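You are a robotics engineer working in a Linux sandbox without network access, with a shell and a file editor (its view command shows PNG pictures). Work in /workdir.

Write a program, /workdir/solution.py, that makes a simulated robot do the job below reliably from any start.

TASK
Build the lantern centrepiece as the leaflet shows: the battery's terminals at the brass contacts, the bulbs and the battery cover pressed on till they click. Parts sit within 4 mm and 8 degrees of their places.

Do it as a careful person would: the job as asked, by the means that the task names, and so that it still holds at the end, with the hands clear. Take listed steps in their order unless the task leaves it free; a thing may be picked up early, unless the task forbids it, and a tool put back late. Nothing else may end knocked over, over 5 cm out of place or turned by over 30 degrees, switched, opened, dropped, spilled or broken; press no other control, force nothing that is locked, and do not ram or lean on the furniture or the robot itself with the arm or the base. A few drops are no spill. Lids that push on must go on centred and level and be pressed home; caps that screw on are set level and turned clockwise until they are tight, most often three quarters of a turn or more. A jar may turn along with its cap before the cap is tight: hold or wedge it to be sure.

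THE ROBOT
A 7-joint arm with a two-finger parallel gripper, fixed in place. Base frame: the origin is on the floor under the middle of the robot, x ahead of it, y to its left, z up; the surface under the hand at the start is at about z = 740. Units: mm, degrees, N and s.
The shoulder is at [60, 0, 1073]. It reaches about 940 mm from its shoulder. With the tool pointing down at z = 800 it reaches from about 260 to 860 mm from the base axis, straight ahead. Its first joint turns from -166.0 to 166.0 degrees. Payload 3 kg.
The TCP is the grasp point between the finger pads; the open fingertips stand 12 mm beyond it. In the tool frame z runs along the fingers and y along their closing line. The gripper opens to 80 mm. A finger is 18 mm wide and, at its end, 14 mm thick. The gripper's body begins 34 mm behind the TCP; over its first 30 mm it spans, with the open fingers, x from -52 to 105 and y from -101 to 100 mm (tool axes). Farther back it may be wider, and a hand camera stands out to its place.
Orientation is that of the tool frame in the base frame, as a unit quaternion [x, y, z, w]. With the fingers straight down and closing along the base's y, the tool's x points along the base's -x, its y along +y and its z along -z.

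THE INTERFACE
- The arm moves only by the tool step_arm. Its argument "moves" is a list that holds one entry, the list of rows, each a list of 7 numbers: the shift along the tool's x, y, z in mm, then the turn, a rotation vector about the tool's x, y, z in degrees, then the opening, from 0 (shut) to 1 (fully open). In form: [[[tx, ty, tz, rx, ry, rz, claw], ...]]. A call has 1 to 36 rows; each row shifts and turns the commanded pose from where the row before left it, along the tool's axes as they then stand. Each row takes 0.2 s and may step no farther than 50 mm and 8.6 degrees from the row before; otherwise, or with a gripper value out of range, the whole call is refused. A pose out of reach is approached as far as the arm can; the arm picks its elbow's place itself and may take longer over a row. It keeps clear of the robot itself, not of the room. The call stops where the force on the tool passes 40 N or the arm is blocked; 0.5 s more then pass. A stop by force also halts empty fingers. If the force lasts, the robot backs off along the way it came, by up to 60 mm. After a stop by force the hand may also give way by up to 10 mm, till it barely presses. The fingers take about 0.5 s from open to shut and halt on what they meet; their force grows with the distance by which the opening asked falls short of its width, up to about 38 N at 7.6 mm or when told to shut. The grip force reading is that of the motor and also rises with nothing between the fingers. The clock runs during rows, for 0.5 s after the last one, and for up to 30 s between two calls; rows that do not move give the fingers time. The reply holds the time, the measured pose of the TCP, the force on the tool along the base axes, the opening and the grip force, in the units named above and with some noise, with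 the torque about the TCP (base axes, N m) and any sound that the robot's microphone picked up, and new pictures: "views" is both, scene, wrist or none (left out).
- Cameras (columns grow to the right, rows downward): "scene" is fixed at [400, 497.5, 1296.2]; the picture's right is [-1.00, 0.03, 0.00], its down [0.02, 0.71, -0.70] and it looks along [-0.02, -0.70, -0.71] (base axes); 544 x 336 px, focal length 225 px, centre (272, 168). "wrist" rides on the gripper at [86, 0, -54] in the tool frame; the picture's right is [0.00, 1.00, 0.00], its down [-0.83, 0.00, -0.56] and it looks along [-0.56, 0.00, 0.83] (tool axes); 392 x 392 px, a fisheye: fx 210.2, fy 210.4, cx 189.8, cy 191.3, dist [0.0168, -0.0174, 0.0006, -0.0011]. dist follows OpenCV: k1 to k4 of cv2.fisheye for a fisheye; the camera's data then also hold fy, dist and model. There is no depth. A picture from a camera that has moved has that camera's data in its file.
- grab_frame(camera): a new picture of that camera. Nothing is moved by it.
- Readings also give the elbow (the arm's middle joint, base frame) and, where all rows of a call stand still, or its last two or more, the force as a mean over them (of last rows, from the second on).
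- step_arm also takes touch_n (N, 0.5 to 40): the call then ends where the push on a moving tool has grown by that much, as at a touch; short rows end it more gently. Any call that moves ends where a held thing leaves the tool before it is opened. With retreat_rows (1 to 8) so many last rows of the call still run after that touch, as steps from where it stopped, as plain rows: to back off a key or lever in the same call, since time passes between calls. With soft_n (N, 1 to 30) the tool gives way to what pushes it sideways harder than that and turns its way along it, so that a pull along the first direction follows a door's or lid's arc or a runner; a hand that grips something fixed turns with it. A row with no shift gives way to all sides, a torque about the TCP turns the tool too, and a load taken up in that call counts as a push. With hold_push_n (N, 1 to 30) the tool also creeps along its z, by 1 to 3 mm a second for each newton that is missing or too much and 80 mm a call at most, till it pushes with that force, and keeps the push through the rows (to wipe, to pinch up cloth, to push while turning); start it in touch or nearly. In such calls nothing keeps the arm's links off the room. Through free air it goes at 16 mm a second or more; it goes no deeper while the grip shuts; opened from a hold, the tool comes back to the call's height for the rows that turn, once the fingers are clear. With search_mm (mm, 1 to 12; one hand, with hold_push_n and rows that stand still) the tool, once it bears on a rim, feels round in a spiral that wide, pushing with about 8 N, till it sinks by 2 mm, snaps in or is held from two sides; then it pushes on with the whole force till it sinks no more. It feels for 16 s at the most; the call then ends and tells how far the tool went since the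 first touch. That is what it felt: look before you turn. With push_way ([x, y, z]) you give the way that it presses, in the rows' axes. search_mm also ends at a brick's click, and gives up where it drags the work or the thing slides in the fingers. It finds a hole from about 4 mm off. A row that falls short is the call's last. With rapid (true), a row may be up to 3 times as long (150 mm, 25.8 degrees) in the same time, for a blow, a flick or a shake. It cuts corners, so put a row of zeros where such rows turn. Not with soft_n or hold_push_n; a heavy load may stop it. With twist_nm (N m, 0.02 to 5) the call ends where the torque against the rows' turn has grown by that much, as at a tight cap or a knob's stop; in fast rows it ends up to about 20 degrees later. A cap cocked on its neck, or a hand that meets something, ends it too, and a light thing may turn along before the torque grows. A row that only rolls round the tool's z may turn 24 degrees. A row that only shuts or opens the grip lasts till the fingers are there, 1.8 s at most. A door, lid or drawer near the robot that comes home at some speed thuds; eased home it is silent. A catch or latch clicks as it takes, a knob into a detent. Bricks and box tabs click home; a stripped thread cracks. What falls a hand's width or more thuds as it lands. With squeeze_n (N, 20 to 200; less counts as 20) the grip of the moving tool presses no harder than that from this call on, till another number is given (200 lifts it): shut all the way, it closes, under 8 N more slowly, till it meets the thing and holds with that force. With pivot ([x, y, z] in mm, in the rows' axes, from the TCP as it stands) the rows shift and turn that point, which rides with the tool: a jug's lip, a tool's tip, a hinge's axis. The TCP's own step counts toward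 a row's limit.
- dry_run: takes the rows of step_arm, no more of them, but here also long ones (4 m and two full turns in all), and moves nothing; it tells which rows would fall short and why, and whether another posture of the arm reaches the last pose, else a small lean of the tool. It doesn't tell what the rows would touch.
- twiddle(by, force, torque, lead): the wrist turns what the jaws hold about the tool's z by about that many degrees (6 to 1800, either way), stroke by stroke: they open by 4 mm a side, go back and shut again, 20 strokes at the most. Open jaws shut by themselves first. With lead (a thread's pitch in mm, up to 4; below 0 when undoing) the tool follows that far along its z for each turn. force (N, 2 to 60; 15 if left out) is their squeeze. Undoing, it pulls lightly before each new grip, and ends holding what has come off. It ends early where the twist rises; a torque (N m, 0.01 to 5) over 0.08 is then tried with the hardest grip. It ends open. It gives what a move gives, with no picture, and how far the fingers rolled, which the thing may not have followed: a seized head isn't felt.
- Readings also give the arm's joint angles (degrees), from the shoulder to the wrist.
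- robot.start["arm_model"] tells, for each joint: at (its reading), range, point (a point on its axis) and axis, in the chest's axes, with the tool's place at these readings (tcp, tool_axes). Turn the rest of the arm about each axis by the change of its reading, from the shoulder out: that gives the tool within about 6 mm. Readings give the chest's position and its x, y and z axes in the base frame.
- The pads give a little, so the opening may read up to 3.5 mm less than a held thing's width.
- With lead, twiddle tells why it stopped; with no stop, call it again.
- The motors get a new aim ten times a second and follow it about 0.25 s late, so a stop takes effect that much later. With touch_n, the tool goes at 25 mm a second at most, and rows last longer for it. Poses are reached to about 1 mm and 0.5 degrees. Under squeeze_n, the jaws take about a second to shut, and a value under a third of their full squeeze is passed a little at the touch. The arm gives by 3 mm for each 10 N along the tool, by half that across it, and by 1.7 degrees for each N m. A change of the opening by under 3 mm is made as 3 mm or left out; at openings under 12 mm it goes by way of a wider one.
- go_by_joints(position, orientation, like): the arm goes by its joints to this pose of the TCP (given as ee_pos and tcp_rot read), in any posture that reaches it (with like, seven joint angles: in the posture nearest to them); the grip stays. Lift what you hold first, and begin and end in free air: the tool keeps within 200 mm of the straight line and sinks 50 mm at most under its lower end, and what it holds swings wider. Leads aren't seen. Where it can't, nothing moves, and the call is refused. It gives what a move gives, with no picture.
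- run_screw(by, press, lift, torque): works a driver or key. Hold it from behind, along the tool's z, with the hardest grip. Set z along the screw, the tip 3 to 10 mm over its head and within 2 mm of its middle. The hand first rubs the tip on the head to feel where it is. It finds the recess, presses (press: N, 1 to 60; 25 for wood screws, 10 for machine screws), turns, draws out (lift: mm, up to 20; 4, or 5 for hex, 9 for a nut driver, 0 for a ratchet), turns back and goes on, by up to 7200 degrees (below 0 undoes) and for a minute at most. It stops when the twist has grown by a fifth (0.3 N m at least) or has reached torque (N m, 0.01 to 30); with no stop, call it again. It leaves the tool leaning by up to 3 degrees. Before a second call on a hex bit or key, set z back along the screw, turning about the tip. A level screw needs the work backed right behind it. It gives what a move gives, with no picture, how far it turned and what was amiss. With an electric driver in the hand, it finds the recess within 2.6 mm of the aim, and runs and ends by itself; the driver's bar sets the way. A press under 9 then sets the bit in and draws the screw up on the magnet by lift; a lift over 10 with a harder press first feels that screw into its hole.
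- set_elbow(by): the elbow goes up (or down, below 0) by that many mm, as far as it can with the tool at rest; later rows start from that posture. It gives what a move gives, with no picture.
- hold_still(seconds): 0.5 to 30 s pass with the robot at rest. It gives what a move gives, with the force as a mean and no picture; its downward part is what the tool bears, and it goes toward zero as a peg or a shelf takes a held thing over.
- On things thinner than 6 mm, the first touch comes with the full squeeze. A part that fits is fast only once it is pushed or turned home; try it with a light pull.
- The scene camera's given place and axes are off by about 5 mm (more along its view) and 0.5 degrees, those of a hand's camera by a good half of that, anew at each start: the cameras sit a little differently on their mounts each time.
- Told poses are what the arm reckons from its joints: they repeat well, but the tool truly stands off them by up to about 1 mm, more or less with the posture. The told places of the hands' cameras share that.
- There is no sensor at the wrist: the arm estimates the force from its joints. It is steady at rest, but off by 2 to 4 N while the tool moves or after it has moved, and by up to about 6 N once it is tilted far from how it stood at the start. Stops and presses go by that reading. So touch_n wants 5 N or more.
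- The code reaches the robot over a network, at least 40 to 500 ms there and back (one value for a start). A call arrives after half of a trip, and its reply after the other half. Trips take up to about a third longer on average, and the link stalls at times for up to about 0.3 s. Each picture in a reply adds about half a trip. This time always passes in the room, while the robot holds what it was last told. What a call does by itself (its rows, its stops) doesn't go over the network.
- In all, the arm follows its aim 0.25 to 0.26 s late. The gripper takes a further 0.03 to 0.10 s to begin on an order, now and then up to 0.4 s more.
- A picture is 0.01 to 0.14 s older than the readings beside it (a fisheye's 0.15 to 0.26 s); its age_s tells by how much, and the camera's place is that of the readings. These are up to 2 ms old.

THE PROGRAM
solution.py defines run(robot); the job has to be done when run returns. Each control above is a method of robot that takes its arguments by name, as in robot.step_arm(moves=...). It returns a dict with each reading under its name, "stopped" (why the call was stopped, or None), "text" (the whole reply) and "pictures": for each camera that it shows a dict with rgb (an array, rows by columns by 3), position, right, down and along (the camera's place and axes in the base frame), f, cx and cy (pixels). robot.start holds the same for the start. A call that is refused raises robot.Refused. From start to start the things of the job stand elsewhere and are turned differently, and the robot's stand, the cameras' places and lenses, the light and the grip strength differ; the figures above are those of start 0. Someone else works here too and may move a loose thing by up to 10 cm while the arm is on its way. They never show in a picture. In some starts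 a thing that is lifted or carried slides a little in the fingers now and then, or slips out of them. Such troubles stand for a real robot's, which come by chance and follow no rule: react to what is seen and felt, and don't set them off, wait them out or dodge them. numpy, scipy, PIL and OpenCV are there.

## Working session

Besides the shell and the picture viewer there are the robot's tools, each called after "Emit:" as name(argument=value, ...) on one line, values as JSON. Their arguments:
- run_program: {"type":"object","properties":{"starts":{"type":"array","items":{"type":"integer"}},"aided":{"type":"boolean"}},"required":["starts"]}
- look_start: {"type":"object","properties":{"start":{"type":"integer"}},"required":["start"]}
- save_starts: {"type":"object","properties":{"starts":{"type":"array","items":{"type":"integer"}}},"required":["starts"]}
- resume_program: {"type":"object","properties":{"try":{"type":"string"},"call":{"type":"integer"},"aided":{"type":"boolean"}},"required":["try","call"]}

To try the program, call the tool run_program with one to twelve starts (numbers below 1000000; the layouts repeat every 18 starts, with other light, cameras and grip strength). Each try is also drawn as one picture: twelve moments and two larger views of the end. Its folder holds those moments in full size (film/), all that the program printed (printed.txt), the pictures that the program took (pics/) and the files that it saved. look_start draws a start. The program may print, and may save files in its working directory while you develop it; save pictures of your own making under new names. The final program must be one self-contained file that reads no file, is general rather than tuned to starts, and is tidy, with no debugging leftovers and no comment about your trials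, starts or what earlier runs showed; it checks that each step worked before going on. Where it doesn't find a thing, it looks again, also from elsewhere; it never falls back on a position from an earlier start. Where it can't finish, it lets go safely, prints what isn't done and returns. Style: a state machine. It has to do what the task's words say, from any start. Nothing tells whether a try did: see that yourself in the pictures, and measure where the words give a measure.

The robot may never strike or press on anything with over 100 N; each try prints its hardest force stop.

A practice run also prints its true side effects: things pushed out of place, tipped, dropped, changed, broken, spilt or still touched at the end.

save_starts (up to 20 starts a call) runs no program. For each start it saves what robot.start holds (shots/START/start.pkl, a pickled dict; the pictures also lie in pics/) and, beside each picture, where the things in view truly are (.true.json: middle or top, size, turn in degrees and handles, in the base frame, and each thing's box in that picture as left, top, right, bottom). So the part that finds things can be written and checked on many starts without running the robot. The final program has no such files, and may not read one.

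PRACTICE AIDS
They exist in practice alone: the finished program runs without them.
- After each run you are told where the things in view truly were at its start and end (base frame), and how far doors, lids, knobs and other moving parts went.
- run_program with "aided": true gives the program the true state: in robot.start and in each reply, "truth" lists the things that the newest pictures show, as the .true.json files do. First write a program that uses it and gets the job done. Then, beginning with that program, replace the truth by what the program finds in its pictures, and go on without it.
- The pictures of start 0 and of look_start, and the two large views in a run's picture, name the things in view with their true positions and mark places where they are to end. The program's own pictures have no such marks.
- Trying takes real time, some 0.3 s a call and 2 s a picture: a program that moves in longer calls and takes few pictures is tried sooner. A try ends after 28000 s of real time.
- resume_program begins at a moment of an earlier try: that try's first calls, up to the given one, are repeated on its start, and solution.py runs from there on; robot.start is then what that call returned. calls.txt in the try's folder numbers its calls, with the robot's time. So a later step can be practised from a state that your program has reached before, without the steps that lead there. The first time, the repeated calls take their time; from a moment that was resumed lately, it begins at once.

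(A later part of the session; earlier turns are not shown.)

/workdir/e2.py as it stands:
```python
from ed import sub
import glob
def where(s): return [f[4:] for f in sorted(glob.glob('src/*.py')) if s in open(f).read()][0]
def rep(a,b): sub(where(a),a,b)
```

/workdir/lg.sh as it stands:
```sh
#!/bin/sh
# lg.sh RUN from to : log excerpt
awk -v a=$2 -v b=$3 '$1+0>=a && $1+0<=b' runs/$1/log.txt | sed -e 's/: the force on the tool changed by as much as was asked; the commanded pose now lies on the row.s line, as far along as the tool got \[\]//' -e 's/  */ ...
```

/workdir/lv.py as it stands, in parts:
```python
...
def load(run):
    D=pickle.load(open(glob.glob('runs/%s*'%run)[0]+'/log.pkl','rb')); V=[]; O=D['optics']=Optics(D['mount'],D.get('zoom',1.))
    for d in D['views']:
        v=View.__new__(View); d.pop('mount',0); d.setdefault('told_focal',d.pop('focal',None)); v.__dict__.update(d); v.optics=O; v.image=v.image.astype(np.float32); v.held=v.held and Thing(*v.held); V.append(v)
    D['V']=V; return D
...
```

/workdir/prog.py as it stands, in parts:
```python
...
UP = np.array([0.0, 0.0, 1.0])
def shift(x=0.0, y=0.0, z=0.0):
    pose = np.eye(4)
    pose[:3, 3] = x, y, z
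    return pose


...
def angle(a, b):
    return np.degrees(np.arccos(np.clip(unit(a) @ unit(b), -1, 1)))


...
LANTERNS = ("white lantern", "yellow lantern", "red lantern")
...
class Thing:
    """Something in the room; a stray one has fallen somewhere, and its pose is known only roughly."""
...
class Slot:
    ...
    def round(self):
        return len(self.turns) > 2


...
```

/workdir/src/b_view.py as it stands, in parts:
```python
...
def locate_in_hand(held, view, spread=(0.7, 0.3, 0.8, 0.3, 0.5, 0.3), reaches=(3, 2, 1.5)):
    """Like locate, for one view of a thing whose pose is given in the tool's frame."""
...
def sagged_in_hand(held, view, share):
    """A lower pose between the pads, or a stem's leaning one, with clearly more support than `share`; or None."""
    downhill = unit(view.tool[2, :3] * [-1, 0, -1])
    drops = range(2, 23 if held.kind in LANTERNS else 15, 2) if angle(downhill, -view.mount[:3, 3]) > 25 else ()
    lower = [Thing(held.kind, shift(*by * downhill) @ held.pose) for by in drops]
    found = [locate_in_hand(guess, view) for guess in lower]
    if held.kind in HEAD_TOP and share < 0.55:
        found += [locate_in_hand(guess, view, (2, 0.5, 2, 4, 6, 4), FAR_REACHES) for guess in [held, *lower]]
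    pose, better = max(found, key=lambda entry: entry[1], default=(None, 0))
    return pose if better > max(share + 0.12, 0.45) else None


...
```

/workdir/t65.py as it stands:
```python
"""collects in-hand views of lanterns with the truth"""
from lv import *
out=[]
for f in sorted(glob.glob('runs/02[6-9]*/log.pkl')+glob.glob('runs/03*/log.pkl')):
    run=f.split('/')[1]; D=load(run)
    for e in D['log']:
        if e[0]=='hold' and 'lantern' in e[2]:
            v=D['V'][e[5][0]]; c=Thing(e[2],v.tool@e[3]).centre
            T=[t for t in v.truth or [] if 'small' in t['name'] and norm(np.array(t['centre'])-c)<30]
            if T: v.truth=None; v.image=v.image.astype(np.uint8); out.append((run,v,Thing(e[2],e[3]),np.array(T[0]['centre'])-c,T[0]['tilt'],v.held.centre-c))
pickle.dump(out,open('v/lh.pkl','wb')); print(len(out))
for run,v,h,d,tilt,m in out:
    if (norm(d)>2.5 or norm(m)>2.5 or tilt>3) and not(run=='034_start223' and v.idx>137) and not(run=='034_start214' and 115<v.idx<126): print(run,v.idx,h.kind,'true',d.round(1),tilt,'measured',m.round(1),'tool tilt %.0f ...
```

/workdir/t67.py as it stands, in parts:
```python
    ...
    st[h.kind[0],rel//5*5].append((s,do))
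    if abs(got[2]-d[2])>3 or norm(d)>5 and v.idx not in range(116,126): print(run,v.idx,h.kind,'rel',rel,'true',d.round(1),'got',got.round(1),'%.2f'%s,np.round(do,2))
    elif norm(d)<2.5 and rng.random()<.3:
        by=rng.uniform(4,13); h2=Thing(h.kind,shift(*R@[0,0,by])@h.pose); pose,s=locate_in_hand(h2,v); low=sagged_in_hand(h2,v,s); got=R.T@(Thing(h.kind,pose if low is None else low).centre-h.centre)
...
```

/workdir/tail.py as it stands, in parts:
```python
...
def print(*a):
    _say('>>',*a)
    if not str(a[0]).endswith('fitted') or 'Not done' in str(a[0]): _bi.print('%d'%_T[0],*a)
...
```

Emit:
resume_program(try="034_start223", call=627, aided=true)

```text
start 223: the program ran to its end; ended at 1217 s after 203 calls; force stops 0; side effects: none; picture: runs/035_start223/film.png
truly, at the start (base frame, mm): oak centrepiece foot middle [570.0, 73.0, 754.0], turned 99.0 degrees; short stem middle [665.0, 502.0, 769.0], turned -10.0 degrees; small white lantern middle [782.0, -257.0, 763.0], turned -103.0 degrees; medium stem middle [661.0, 450.0, 781.0], turned -25.0 degrees; small yellow lantern middle [541.0, -187.0, 763.0], turned -22.0 degrees; long stem middle [476.0, 307.0, 794.0], turned -30.0 degrees; small red lantern middle [666.0, -169.0, 763.0], turned -157.0 degrees; medium stem middle [650.0, 300.0, 781.0], turned -151.0 degrees; small yellow lantern middle [825.0, -133.0, 763.0], turned -133.0 degrees; short stem middle [724.0, 59.0, 769.0], turned 104.0 degrees; small white lantern middle [616.0, -328.0, 763.0], turned 31.0 degrees; block battery middle [720.0, -2.0, 748.0], turned 3.0 degrees; lantern bulb middle [571.0, 372.0, 748.0], turned -170.0 degrees; lantern bulb middle [646.0, 348.0, 748.0], turned 2.0 degrees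; lantern bulb middle [567.0, 416.0, 748.0], turned 35.0 degrees; lantern bulb middle [702.0, 357.0, 748.0], turned 93.0 degrees
truly, at the end (base frame, mm): oak centrepiece foot middle [570.0, 73.0, 754.0], turned 99.0 degrees; small white lantern middle [561.0, -69.0, 821.0], turned -37.0 degrees; medium stem middle [551.0, -1.0, 789.0], turned -63.0 degrees; small yellow lantern middle [552.0, -1.0, 846.0], turned 17.0 degrees; long stem middle [540.0, 68.0, 802.0], turned -60.0 degrees; small red lantern middle [541.0, 67.0, 871.0], turned -98.0 degrees; small yellow lantern middle [530.0, 137.0, 846.0], turned -78.0 degrees; short stem middle [561.0, -70.0, 777.0], turned 97.0 degrees; small white lantern middle [519.0, 207.0, 821.0], turned -106.0 degrees; lantern bulb middle [519.0, 206.0, 813.0], turned 84.0 degrees; battery cover middle [593.0, 76.0, 776.0], turned 99.0 degrees; stem holder middle [770.0, 410.0, 750.0], turned -90.0 degrees
1009 insert: the short stem is not seen in its hole
1159 the red lantern has slid in the fingers
1216 The centrepiece is built.
```

```bash
cd /workdir && export OMP_NUM_THREADS=1 OPENBLAS_NUM_THREADS=1 && ./lg.sh 035_start223 900 1220 700 | grep -v "follow_foot\|standing_proud\|found_again" | sed -E 's/ map .*(white lantern\[[^]]*\]).*(white lantern\[[^]]*\]).* missing/ map \1 \2 missing/' | cut -c1-150 | head -75; python t41.py 035; cat > t62.py <<'EOF'
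from dev import *
D=pickle.load(open('runs/035_start223/log.pkl','rb'))
for v in D['views']:
    if v['held']:
        c=Thing(*v['held']).centre; w=[t for t in v['truth'] or [] if 'small' in t['name'] and norm(c-t['centre'])<25]
        print(v['idx'],v['t'],[(t['name'][6:9],(t['centre']-c).round(1),t['tilt']) for t in w],round(angle(v['held'][1][:3,2],UP)))
EOF
python t62.py
```

```text
 918.9 SEARCH call 1 white lantern
 929.9 map white lantern[782 -257 764] white lantern[623 -191 766] missing {}
 929.9 cpu 4
 929.9 CHOOSE call 7 white lantern
 929.9 plan white lantern [782 -257 764] cost 5 tilt -0 
 929.9 APPROACH call 7 white lantern
 942.6 loc approach white lantern [3, 4] [-0.03 -0.10 0 0 0 0.14] sup [0.88 0.72]
 942.6 GRASP call 12 white lantern
 953.4 hold white lantern [5] [-0.13 0.01 -0.48 0.02 0.06 0] sup 0.63 gap 48.3
 953.4 CARRY call 18 white lantern
 959.3 hold white lantern [6] [-0.01 0.02 -0.53 0 0.05 0] sup 0.75 gap 48.3
 959.3 INSERT call 21 white lantern
 959.3 loc target short stem [6] [-0.17 -0.13 -0.06 0.04 -0.02 0] sup [0.79]
 962.7 hold white lantern [7] [0 0.01 -0.55 0 0.05 0] sup 0.75 gap 48.3
 962.7 loc target short stem [6, 7] [-0.20 -0.14 0.01 0 -0.03 0] sup [0.75 0.70]
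 972.4 ! stopped in row 24 [561.9 -68.8 821.5] F [-1.3 -2.5 4.0] gap 48.3
 975.4 CHECK call 29 white lantern
 978.3 >> white lantern fitted
 978.3 CHOOSE call 31 white lantern
 978.3 plan white lantern [623 -191 766] cost 23 tilt 17 
 978.3 APPROACH call 31 white lantern
 989.1 loc approach white lantern [9, 10] [0 -0.16 0.04 0 0 0.18] sup [0.91 0.74]
 989.1 GRASP call 35 white lantern
 999.1 hold white lantern [11] [-0.38 0 -0.40 0 -0.02 0] sup 0.78 gap 49.1
 999.1 CARRY call 41 white lantern
1009.0 hold white lantern [12] [-0.32 -0.04 -0.35 0 -0.04 -0.01] sup 0.75 gap 49.1
1009.0 INSERT call 46 white lantern
1009.0 loc target short stem [12] [0.00 0 0 0 0 0] sup [0.00]
1009.0 >> insert: the short stem is not seen in its hole
1009.0 RECOVER call 46 white lantern
1011.1 SEARCH call 47 white lantern
1023.6 map foot[571 73 754] leaflet[991 89 874] yellow lantern[542 -187 764] yellow lantern[825 -133 764] holder[770 411 750] red lantern[670 -166 764
1023.6 CARRY call 54 white lantern
1029.7 hold white lantern [16] [-0.33 -0.04 -0.37 0 -0.01 -0.01] sup 0.76 gap 49.1
1029.7 INSERT call 57 white lantern
1029.7 loc target short stem [16] [0.00 0 0 0 0 0] sup [0.00]
1033.1 hold white lantern [17] [-0.33 -0.04 -0.38 0 -0.01 -0.01] sup 0.77 gap 49.1
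1033.1 loc target short stem [16, 17] [0.00 0 0 0 0 0] sup [0.00 0]
1042.2 ! stopped in row 23 [519.3 207.5 820.8] F [-2.8 -0.4 4.2] gap 49.1
1045.2 CHECK call 65 white lantern
1048.2 >> white lantern fitted
1048.2 CHOOSE call 67 white lantern
1048.2 plan yellow lantern [542 -187 764] cost 5 tilt -0 
1048.2 APPROACH call 67 yellow lantern
1060.2 loc approach yellow lantern [19, 20] [0.13 0.07 0.13 0 0 0.23] sup [0.91 0.71]
1060.2 GRASP call 74 yellow lantern
1070.3 hold yellow lantern [21] [-0.01 0.01 -0.44 -0.02 0.07 0] sup 0.61 gap 50.3
1070.3 CARRY call 80 yellow lantern
1073.9 hold yellow lantern [22] [-0.01 0.02 -0.52 -0.01 0.05 0] sup 0.68 gap 50.3
1073.9 INSERT call 82 yellow lantern
1073.9 loc target medium stem [22] [0.05 -0.21 -0.04 0.10 0.11 0] sup [0.84]
1077.3 hold yellow lantern [23] [-0.07 0.03 -0.55 -0.01 0 0] sup 0.74 gap 50.3
1077.3 loc target medium stem [22, 23] [-0.04 -0.14 -0.06 0.07 0.13 0] sup [0.81 0.72]
1087.0 ! stopped in row 24 [552.6 -1.0 846.9] F [-0.9 -1.5 4.3] gap 50.2
1090.0 CHECK call 90 yellow lantern
1092.8 >> yellow lantern fitted
1092.8 CHOOSE call 92 yellow lantern
1092.8 plan yellow lantern [825 -133 764] cost 6 tilt -0 
1092.8 APPROACH call 92 yellow lantern
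1102.1 loc approach yellow lantern [25, 26] [-0.05 -0.08 0.10 0 0 0.01] sup [0.93 0.70]
1102.1 GRASP call 97 yellow lantern
1111.9 hold yellow lantern [27] [-0.05 0.01 -0.49 0.01 0.02 0] sup 0.66 gap 51.1
1111.9 CARRY call 103 yellow lantern
1118.0 hold yellow lantern [28] [-0.12 0.03 -0.45 0 0.04 0] sup 0.67 gap 51.1
1118.0 INSERT call 106 yellow lantern
1118.0 loc target medium stem [28] [-0.10 0.08 0 -0.07 -0.01 0] sup [0.82]
1121.4 hold yellow lantern [29] [-0.15 0.03 -0.51 0.01 -0.02 0] sup 0.74 gap 51.1
1121.4 loc target medium stem [28, 29] [-0.08 -0.03 0.01 -0.08 -0.05 0] sup [0.82 0.85]
1131.1 ! stopped in row 24 [530.7 137.5 847.1] F [-1.7 -0.6 2.2] gap 51.0
1134.1 CHECK call 114 yellow lantern
1137.0 >> yellow lantern fitted
1137.0 CHOOSE call 116 yellow lantern
1137.0 plan red lantern [670 -166 764] cost 5 tilt 0 
1137.0 APPROACH call 116 red lantern
1145.0 loc approach red lantern [31, 32] [0.06 -0.11 0.04 0 0 -0.14] sup [0.91 0.71]
035_start223 bat [ -1 -23  16] yaw 0 tilt 0 cov [0 0 0] yaw -99 tilt -1 worst 1.6 mm 0 deg [('bulb', 2, 'unseen')]
5 953.4 [('whi', array([-0.4,  0.2, -0.6]), 0)] 0
6 959.3 [('whi', array([ 0.3, -0.1, -1. ]), 1)] 0
7 962.7 [('whi', array([-0.1, -0.3, -0.5]), 1)] 0
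11 999.1 [('whi', array([ 0.2,  0.6, -0.1]), 43)] 43
12 1009.0 [('whi', array([-0.8, -0.9,  0.9]), 0)] 0
13 1016.4 [('whi', array([-1.1, -0.6, -0.5]), 50)] 50
14 1020.4 [('whi', array([-0.2, -0.8, -0.5]), 50)] 50
15 1023.6 [('whi', array([-0.5, -0.1,  0.2]), 50)] 50
16 1029.7 [('whi', array([-0.5, -0.8,  0.3]), 0)] 0
17 1033.1 [('whi', array([-0.1, -0.8,  0.8]), 0)] 0
21 1070.3 [('yel', array([-0.9, -0.3, -0.1]), 0)] 0
22 1073.9 [('yel', array([-0.1, -0.5, -1.1]), 0)] 0
23 1077.3 [('yel', array([ 0.2, -0.7, -0.7]), 0)] 0
27 1111.9 [('yel', array([-0.7, -0.1, -0.7]), 0)] 0
28 1118.0 [('yel', array([-0.3, -0.5, -1.3]), 0)] 0
29 1121.4 [('yel', array([-0.5, -1. , -0.9]), 0)] 0
33 1155.7 [('red', array([-0.6, -0.4, -0.8]), 0)] 0
34 1159.4 [('red', array([-1.5, -2.9,  1.2]), 1)] 0
35 1162.4 [('red', array([-1.5, -2.9,  1.1]), 1)] 0
36 1165.8 [('red', array([-2.1, -3.4,  1.4]), 1)] 0
37 1177.1 [('red', array([-2.1, -2.9,  0.6]), 1)] 1
38 1188.6 [('red', array([-1.8, -2.7,  1.4]), 1)] 0
```

```bash
cd /workdir && export OMP_NUM_THREADS=1 OPENBLAS_NUM_THREADS=1 && ./lg.sh 035_start223 1150 1220 | grep -v "follow_foot\|found_again" | cut -c1-150; python lv.py 035_start223 33:red 34:red 36:red
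```

```text
1155.7 hold red lantern [33] [0.00 0.02 -0.31 0.04 0.02 0] sup 0.66 gap 50.7
1155.7 CARRY call 126 red lantern
1159.4 hold red lantern [34] [0.00 0.03 -0.01 0 -0.06 0] sup 0.50 gap 49.5
1159.4 sag red lantern 34 [0.0 -0.1 1.8 -0.0 0.0 0.0] sup 0.64
1159.4 >> the red lantern has slid in the fingers
1159.4 CARRY call 128 red lantern
1162.4 hold red lantern [35] [0.04 -0.01 -0.07 0 0.04 0] sup 0.63 gap 49.5
1162.4 INSERT call 130 red lantern
1162.4 loc target long stem [35] [-0.10 0.03 0.02 0.01 0.08 0] sup [0.86]
1165.8 hold red lantern [36] [0.12 0.02 -0.09 0 0.05 0] sup 0.64 gap 49.5
1165.8 loc target long stem [35, 36] [-0.14 0.01 0 0.01 0.08 0] sup [0.85 0.78]
1172.8 ! stopped in row 12 [541.7 69.4 888.4] F [-1.2 0.0 4.2] gap 49.4
1174.4 ! stopped in row 4 [542.0 69.1 888.5] F [-0.9 -1.6 5.0] gap 49.4
1177.1 hold red lantern [37] [0.12 -0.01 -0.07 -0.01 0.03 0] sup 0.63 gap 49.4
1184.4 ! stopped in row 14 [541.5 67.5 889.0] F [-1.6 -2.2 2.6] gap 49.4
1185.9 ! stopped in row 4 [541.1 67.6 889.0] F [-1.7 -2.0 4.3] gap 49.4
1188.6 hold red lantern [38] [0.11 -0.02 -0.03 0 -0.01 0] sup 0.63 gap 49.4
1198.2 ! stopped in row 23 [542.1 70.3 872.0] F [-1.9 -4.2 2.6] gap 49.4
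1201.1 CHECK call 152 red lantern
1204.0 loc standing_proud red lantern [39] [0.01 -0.86 0.24 0 0 0] sup [0.65]
1204.0 loc standing_proud red lantern [39] [-0.05 -0.27 -0.73 0 0 0] sup [0.19]
1204.0 loc standing_proud red lantern [39] [0.36 -0.16 -0.42 0 0 0] sup [0.11]
1204.0 >> red lantern fitted
1204.0 CHOOSE call 154 red lantern
1204.0 INSPECT call 154 red lantern
1216.5 loc standing_proud cover [40, 42] [-0.22 -0.04 -0.57 0 0 0.01] sup [0.71 0.63]
1216.5 loc standing_proud cover [40, 42] [-1.09 -0.30 -2.62 0 0 -0.01] sup [0.69 0.57]
1216.5 loc standing_proud cover [40, 42] [-2.17 -0.46 -3.50 0 0 -0.01] sup [0.49 0.37]
1216.5 loc standing_proud white lantern [40, 41] [0.02 0.68 -0.91 0 0 0] sup [0.90 0.93]
1216.5 loc standing_proud white lantern [40, 41] [-0.48 0.91 -3.64 0 0 0] sup [0.87 0.82]
1216.5 loc standing_proud white lantern [40, 41] [-1.50 1.01 -4.76 0 0 0] sup [0.72 0.33]
1216.5 loc standing_proud white lantern [41, 42] [-0.40 0.58 0 0 0 0] sup [0.89 0.91]
1216.5 loc standing_proud white lantern [41, 42] [-0.77 0.17 -2.80 0 0 0] sup [0.86 0.84]
1216.5 loc standing_proud white lantern [41, 42] [-1.31 -0.42 -4.70 0 0 0] sup [0.62 0.65]
1216.5 loc standing_proud yellow lantern [40, 41] [0.57 -0.31 0.14 0 0 0] sup [0.85 0.80]
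1216.5 loc standing_proud yellow lantern [40, 41] [0.20 -0.31 -2.98 0 0 0] sup [0.81 0.75]
1216.5 loc standing_proud yellow lantern [40, 41] [-0.66 -0.44 -5.02 0 0 0] sup [0.60 0.51]
1216.5 loc standing_proud yellow lantern [40, 41, 42] [0.06 -0.25 0.47 0 0 0] sup [0.87 0.78 0.86]
1216.5 loc standing_proud yellow lantern [40, 41, 42] [-0.10 -0.29 -3.01 0 0 0] sup [0.90 0.75 0.85]
1216.5 loc standing_proud yellow lantern [40, 41, 42] [-0.36 -0.38 -6.27 0 0 0] sup [0.82 0.68 0.79]
1216.5 loc standing_proud red lantern [40, 41, 42] [0.19 -1.00 0.08 0 0 0] sup [0.79 0.71 0.79]
1216.5 loc standing_proud red lantern [40, 41, 42] [0.06 -1.01 -3.61 0 0 0] sup [0.80 0.69 0.79]
1216.5 loc standing_proud red lantern [40, 41, 42] [-0.81 -0.73 -5.97 0 0 0] sup [0.43 0.52 0.55]
1216.5 >> The centrepiece is built.
```

View /workdir/v/a.png

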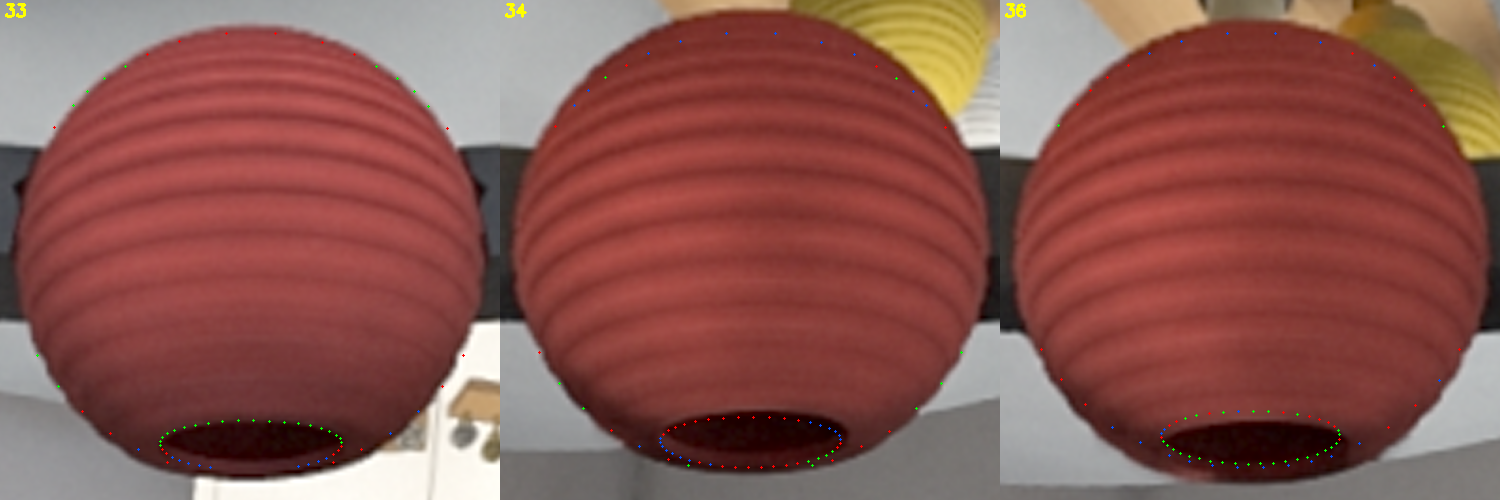

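```bash
cd /workdir && export OMP_NUM_THREADS=1 OPENBLAS_NUM_THREADS=1 && cat > e3.py <<'EOF'
from e2 import *
rep('''    found = [locate_in_hand(guess, view) for guess in lower]
''','''    if held.kind in LANTERNS:
        lower += [Thing(held.kind, shift(x, 0, z) @ held.pose) for x, z in product((-6, -4, -2, 2, 4, 6), (-1, 1, 3))]
    found = [locate_in_hand(guess, view) for guess in lower]
''')
EOF
cp src/b_view.py v/b_view_before.py; python e3.py && ./build.sh && python t65.py >/dev/null && sed -i 's/if abs(got\[2\]-d\[2\])>3 or norm(d)>5 and/if norm(got-d)>2.5 or norm(got)>1.5 and/; s/rng.random()<.3/rng.random()<0/' t67.py && time python t67.py | grep -v "^("
```

```text
027_start107 126 white lantern rel 0 true [ -0.3   0.3 -13.9] got [  0.1   0.2 -12.1] 0.16 0.09
027_start107 127 white lantern rel 0 true [ -0.1  -0.5 -13.8] got [  0.1   0.1 -12.2] 0.12 0.04
027_start110 98 white lantern rel 0 true [ 0.1 -0.4  0.9] got [1.9 0.  0.9] 0.65 1.0
027_start110 100 white lantern rel 0 true [-0.3 -0.7  1.6] got [1.7 0.8 0.9] 0.64 1.0
027_start110 104 white lantern rel -22 true [-0.  -0.9  0.7] got [ 5.7 -1.5  1.5] 0.30 0.3
027_start110 110 yellow lantern rel 0 true [-0.1  0.2  0.8] got [ 1.9  0.5 -1. ] 0.45 0.3
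027_start110 111 yellow lantern rel 0 true [-0.4  0.   0.8] got [ 1.8  0.8 -0.9] 0.46 0.3
027_start110 118 yellow lantern rel 0 true [-0.6 -0.5  0.5] got [ 1.8  0.9 -1. ] 0.35 0.3
027_start112 126 red lantern rel 0 true [0.6 0.1 1.4] got [ 5.3  3.1 -2.7] 0.38 0.3
027_start112 127 red lantern rel 0 true [-0.6  0.4  0.9] got [-3.4 -2.   1.2] 0.44 0.3
027_start116 96 white lantern rel 0 true [  0.8   1.3 -12. ] got [ 0.1  0.1 -9.9] 0.26 0.2
027_start116 97 white lantern rel 0 true [  1.2   1.5 -11.8] got [0.1 0.1 0.3] 0.67 1.0
028_start119 170 white lantern rel 0 true [ 1.   0.4 -0.6] got [ 2.1  0.1 -0.9] 0.45 0.3
028_start119 171 white lantern rel 0 true [-0.2  0.6  0. ] got [ 1.1  1.7 -1. ] 0.46 0.3
028_start119 172 white lantern rel 0 true [-0.2  0.9  0.1] got [ 1.3  1.9 -0.1] 0.44 0.3
028_start119 188 yellow lantern rel 0 true [-0.   0.1 -0.3] got [ 1.9  0.7 -0.8] 0.40 0.3
028_start119 189 yellow lantern rel 0 true [ 0.3  0.1 -0.4] got [ 1.1  1.7 -0.8] 0.39 0.3
028_start119 190 yellow lantern rel 0 true [-0.3  0.4  0.1] got [ 1.2  1.7 -0.9] 0.36 0.3
028_start120 166 white lantern rel 0 true [-0.3  0.4 -0.1] got [ 6.  -1.2 -2.7] 0.52 0.3
028_start120 167 white lantern rel 0 true [-0.4  0.3 -0.8] got [ 2.9  5.4 -2.7] 0.50 0.3
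028_start120 168 white lantern rel 0 true [ 0.1  0.  -0.4] got [ 2.1  3.9 -2. ] 0.55 0.3
028_start120 172 white lantern rel 0 true [ 0.  -0.1 -0.4] got [ 2.2 -0.4 -2.5] 0.50 0.3
028_start120 173 white lantern rel 0 true [ 0.1  0.3 -0.1] got [ 1.   1.9 -2.6] 0.49 0.3
028_start120 174 white lantern rel 0 true [-0.1 -0.3 -0.2] got [-2.7 -5.1  1.5] 0.50 0.3
028_start120 178 yellow lantern rel 0 true [-0.2 -0.4 -0.5] got [ 2.   0.4 -2.9] 0.52 0.3
028_start120 179 yellow lantern rel 0 true [-0.1  0.1  0.2] got [ 1.   1.8 -2.8] 0.52 0.3
028_start120 180 yellow lantern rel 0 true [-0.3 -1.  -0. ] got [ 1.   1.9 -2.7] 0.51 0.3
028_start120 184 yellow lantern rel 0 true [-1.  0. -0.] got [ 2.2  0.7 -2.6] 0.44 0.3
028_start120 185 yellow lantern rel 0 true [-0.2 -0.2  0.1] got [ 1.1  2.  -2.6] 0.43 0.3
028_start120 186 yellow lantern rel 0 true [-0.2 -0.1 -0.1] got [ 1.1  2.  -2.6] 0.44 0.3
028_start122 116 white lantern rel 0 true [ 0.2  0.9 -2.1] got [-0.   0.   0.3] 0.83 1.0
028_start122 128 yellow lantern rel 0 true [-0.5  0.1 -2.4] got [ 0.1 -0.1  0.5] 0.86 1.0
028_start122 130 yellow lantern rel 0 true [-0.9  0.7 -1.9] got [ 0.2 -0.   0.5] 0.79 1.0
028_start124 176 yellow lantern rel 0 true [-0.3  0.1  0.8] got [-1.  -3.8  1.1] 0.50 0.3
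029_start121 155 red lantern rel 0 true [-0.5 -0.3  0.9] got [-1.2 -0.8  1.9] 0.66 0.99
029_start122 121 white lantern rel 0 true [-0.1  0.6 -2.2] got [-0.   0.   0.3] 0.86 1.0
029_start122 122 white lantern rel 0 true [-0.4  0.8 -2.2] got [-0.1  0.   0.3] 0.84 1.0
029_start122 133 yellow lantern rel 0 true [ 0.2  0.5 -2.4] got [ 0.1 -0.   0.3] 0.80 0.98
031_start204 94 white lantern rel 0 true [1.2 0.7 1.4] got [ 3.9  1.  -2.7] 0.45 0.3
031_start204 106 yellow lantern rel 0 true [0.6 0.7 1. ] got [ 2.2  1.2 -2.3] 0.53 0.3
031_start204 107 yellow lantern rel 0 true [0.8 0.5 0.9] got [-3.  -2.5  1.3] 0.45 0.3
031_start204 108 yellow lantern rel 0 true [0.1 1.3 1.2] got [ 1.8  1.6 -2.2] 0.43 0.3
031_start204 113 yellow lantern rel -12 true [-4.8  1.   0.8] got [-0.   0.   0.1] 0.22 0.3
031_start204 114 yellow lantern rel -12 true [-4.3  0.9  1.4] got [ 0. -0. -0.] 0.22 0.3
031_start204 119 red lantern rel 0 true [0.6 1.  1.4] got [ 3.   2.6 -2.8] 0.39 0.3
031_start204 120 red lantern rel 0 true [0.7 1.  0.5] got [-3.  -2.5  1.3] 0.41 0.3
033_start204 50 white lantern rel 0 true [1.5 0.1 0.7] got [ 2.   0.4 -1. ] 0.45 0.3
033_start204 51 white lantern rel 0 true [1.1 0.7 0.8] got [ 1.5  1.3 -0.9] 0.48 0.3
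033_start204 52 white lantern rel 0 true [0.5 0.9 0.6] got [ 1.6  1.3 -1. ] 0.49 0.3
033_start204 62 yellow lantern rel 0 true [0.9 0.5 0.8] got [ 2.3  1.2 -2.2] 0.49 0.3
033_start204 63 yellow lantern rel 0 true [0.2 0.5 1.3] got [ 3.   2.5 -2.8] 0.42 0.3
033_start204 75 red lantern rel 0 true [0.6 0.5 1.3] got [ 3.1  2.6 -2.7] 0.36 0.3
034_start212 121 yellow lantern rel 0 true [-1.   0.1 -0.1] got [ 3.9 -0.  -3.1] 0.46 0.3
034_start212 126 red lantern rel 0 true [-2.8  0.4 -0. ] got [-0.1 -0.  -0.1] 0.77 1.0
034_start212 127 red lantern rel 0 true [-2.8 -0.2 -0.4] got [-0.1 -0.  -0. ] 0.76 1.0
034_start213 122 yellow lantern rel 0 true [-0.1  0.8 -0.3] got [ 6.2  1.6 -1.9] 0.49 0.3
034_start213 123 yellow lantern rel 0 true [-0.7  0.3 -0.3] got [ 5.1  3.8 -2. ] 0.49 0.3
034_start213 124 yellow lantern rel 0 true [-0.8 -0.1 -0.3] got [ 5.1  3.9 -1.9] 0.47 0.3
034_start214 113 white lantern rel 0 true [ -0.3   0.  -18.1] got [  0.1   0.7 -19. ] 0.21 0.07
034_start214 114 white lantern rel 0 true [ -0.5   0.5 -17.6] got [  0.1   0.1 -18.3] 0.20 0.05
034_start214 115 white lantern rel 0 true [ -0.3  -0.3 -18. ] got [  0.1   0.1 -18.3] 0.14 0.06
034_start214 126 white lantern rel 0 true [ -0.3  -0.8 -16.8] got [  0.4   0.2 -17.4] 0.20 0.08
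034_start215 131 yellow lantern rel 0 true [ 0.2  0.8 -0.7] got [-3.9 -1.   1.1] 0.51 0.3
034_start215 132 yellow lantern rel 0 true [-0.7  1.  -0.5] got [-1.8 -3.5  1.2] 0.49 0.3
034_start215 133 yellow lantern rel 0 true [-0.1  1.3 -0.3] got [-1.8 -3.5  1.1] 0.47 0.3
034_start217 106 white lantern rel 0 true [-0.4 -0.1  0.7] got [ 5.9 -1.6 -2.4] 0.57 0.7
034_start217 107 white lantern rel 0 true [-0.2 -0.1  0.5] got [ 3.2  5.2 -2.4] 0.49 0.59
034_start217 108 white lantern rel 0 true [-0.7 -0.9 -0. ] got [ 3.2  5.2 -2.4] 0.56 0.74
034_start217 128 yellow lantern rel 0 true [-0.7 -0.6  0.1] got [ 1.7 -0.  -1.3] 0.51 0.54
034_start219 115 white lantern rel 0 true [ 0.7  1.2 -0.1] got [ 1.8  0.9 -0.6] 0.51 0.3
034_start220 97 white lantern rel 0 true [0.4 0.7 0.3] got [ 6.3  0.  -2.2] 0.54 0.3
034_start220 98 white lantern rel 0 true [0.3 0.1 0.2] got [ 1.7  1.  -0.3] 0.54 0.3
034_start220 99 white lantern rel 0 true [ 0.2 -0.   0.7] got [ 1.8  1.  -0.2] 0.54 0.3
034_start220 115 yellow lantern rel 0 true [-0.1  0.3  0.6] got [ 6.   1.9 -2.2] 0.52 0.3
034_start220 116 yellow lantern rel 0 true [ 0.4 -0.3  0.9] got [-2.   1.2 -2.4] 0.52 0.3
034_start220 117 yellow lantern rel 0 true [ 0.8 -0.4  0.7] got [-2.   1.1 -2.4] 0.50 0.3
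034_start221 109 white lantern rel 0 true [-0.1  0.5  0. ] got [ 1.   1.8 -0.4] 0.49 0.3
034_start222 110 yellow lantern rel 0 true [-0.4  0.3 -0.6] got [ 1.9  1.6 -2.3] 0.46 0.3
034_start222 111 yellow lantern rel 0 true [ 0.2  0.6 -0.1] got [ 1.8  1.5 -2.2] 0.43 0.3
034_start222 122 red lantern rel 0 true [-0.  -0.3 -0.1] got [ 1.8  1.5 -2.2] 0.42 0.3
034_start222 123 red lantern rel 0 true [-0.   0.5 -0.7] got [ 1.8  1.5 -2.2] 0.44 0.3
035_start223 34 red lantern rel 0 true [-1.4 -3.  -0.5] got [ 1.5  4.  -2.7] 0.50 0.86
035_start223 35 red lantern rel 0 true [-1.5 -2.9  1.1] got [ 0.  -0.   0.1] 0.63 0.98
035_start223 36 red lantern rel 0 true [-2.1 -3.5  1.4] got [-0.1 -0.1  0.1] 0.64 1.0
035_start223 37 red lantern rel 0 true [-2.1 -3.   0.6] got [-0.  -0.1  0.1] 0.63 1.0
035_start223 38 red lantern rel 0 true [-1.8 -2.8  1.4] got [-0.  -0.1  0. ] 0.63 1.0
real	2m27.354s
user	2m25.228s
sys	0m0.364s
```

```bash
cd /workdir && ls && diff v/b_view_before.py src/b_view.py; wc -l src/*.py
```

```text
build.sh
cam.py
d0.npy
dev.py
dims.py
drop.py
drop2.py
drop3.py
e1.py
e2.py
e3.py
ed.py
ex1.py
ex2.py
ex3.py
ex4.py
ex5.py
exlib.py
la.py
lg.sh
lint.py
lq.sh
lv.py
lw.py
lz.py
m_foot.py
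m_parts.py
mc.py
mc2.py
meas.py
mkres2.py
mkres3.py
mkresume.py
mont.py
off.py
pics
prog.py
resume.py
runs
shots
solution.py
src
src_v1
src_v2
src_v3
src_v4
src_v5
src_v6
start0
t0.py
t1.py
t10.py
t11.py
t12.py
t13.py
t14.py
t15.py
t16.py
t17.py
t18.py
t19.py
t2.py
t20.py
t21.py
t22.py
t23.py
t24.py
t25.py
t26.py
t27.py
t28.py
t29.py
t3.py
t30.py
t31.py
t32.py
t33.py
t34.py
t35.py
t36.py
t37.py
t38.py
t39.py
t4.py
t40.py
t41.py
t42.py
t43.py
t44.py
t45.py
t46.py
t47.py
t5.py
t50.py
t51.py
t52.py
t53.py
t54.py
t55.py
t56.py
t57.py
t58.py
t59.py
t6.py
t60.py
t61.py
t62.py
t63.py
t64.py
t65.py
t66.py
t67.py
t7.py
t8.py
t9.py
tail.py
v
236a237,238
>     if held.kind in LANTERNS:
>         lower += [Thing(held.kind, shift(x, 0, z) @ held.pose) for x, z in product((-6, -4, -2, 2, 4, 6), (-1, 1, 3))]
   240 src/a_geom.py
   257 src/b_view.py
   372 src/c_find.py
   121 src/d_arm.py
   276 src/e_plan.py
   372 src/f_map.py
   537 src/g_job.py
  2175 total
```

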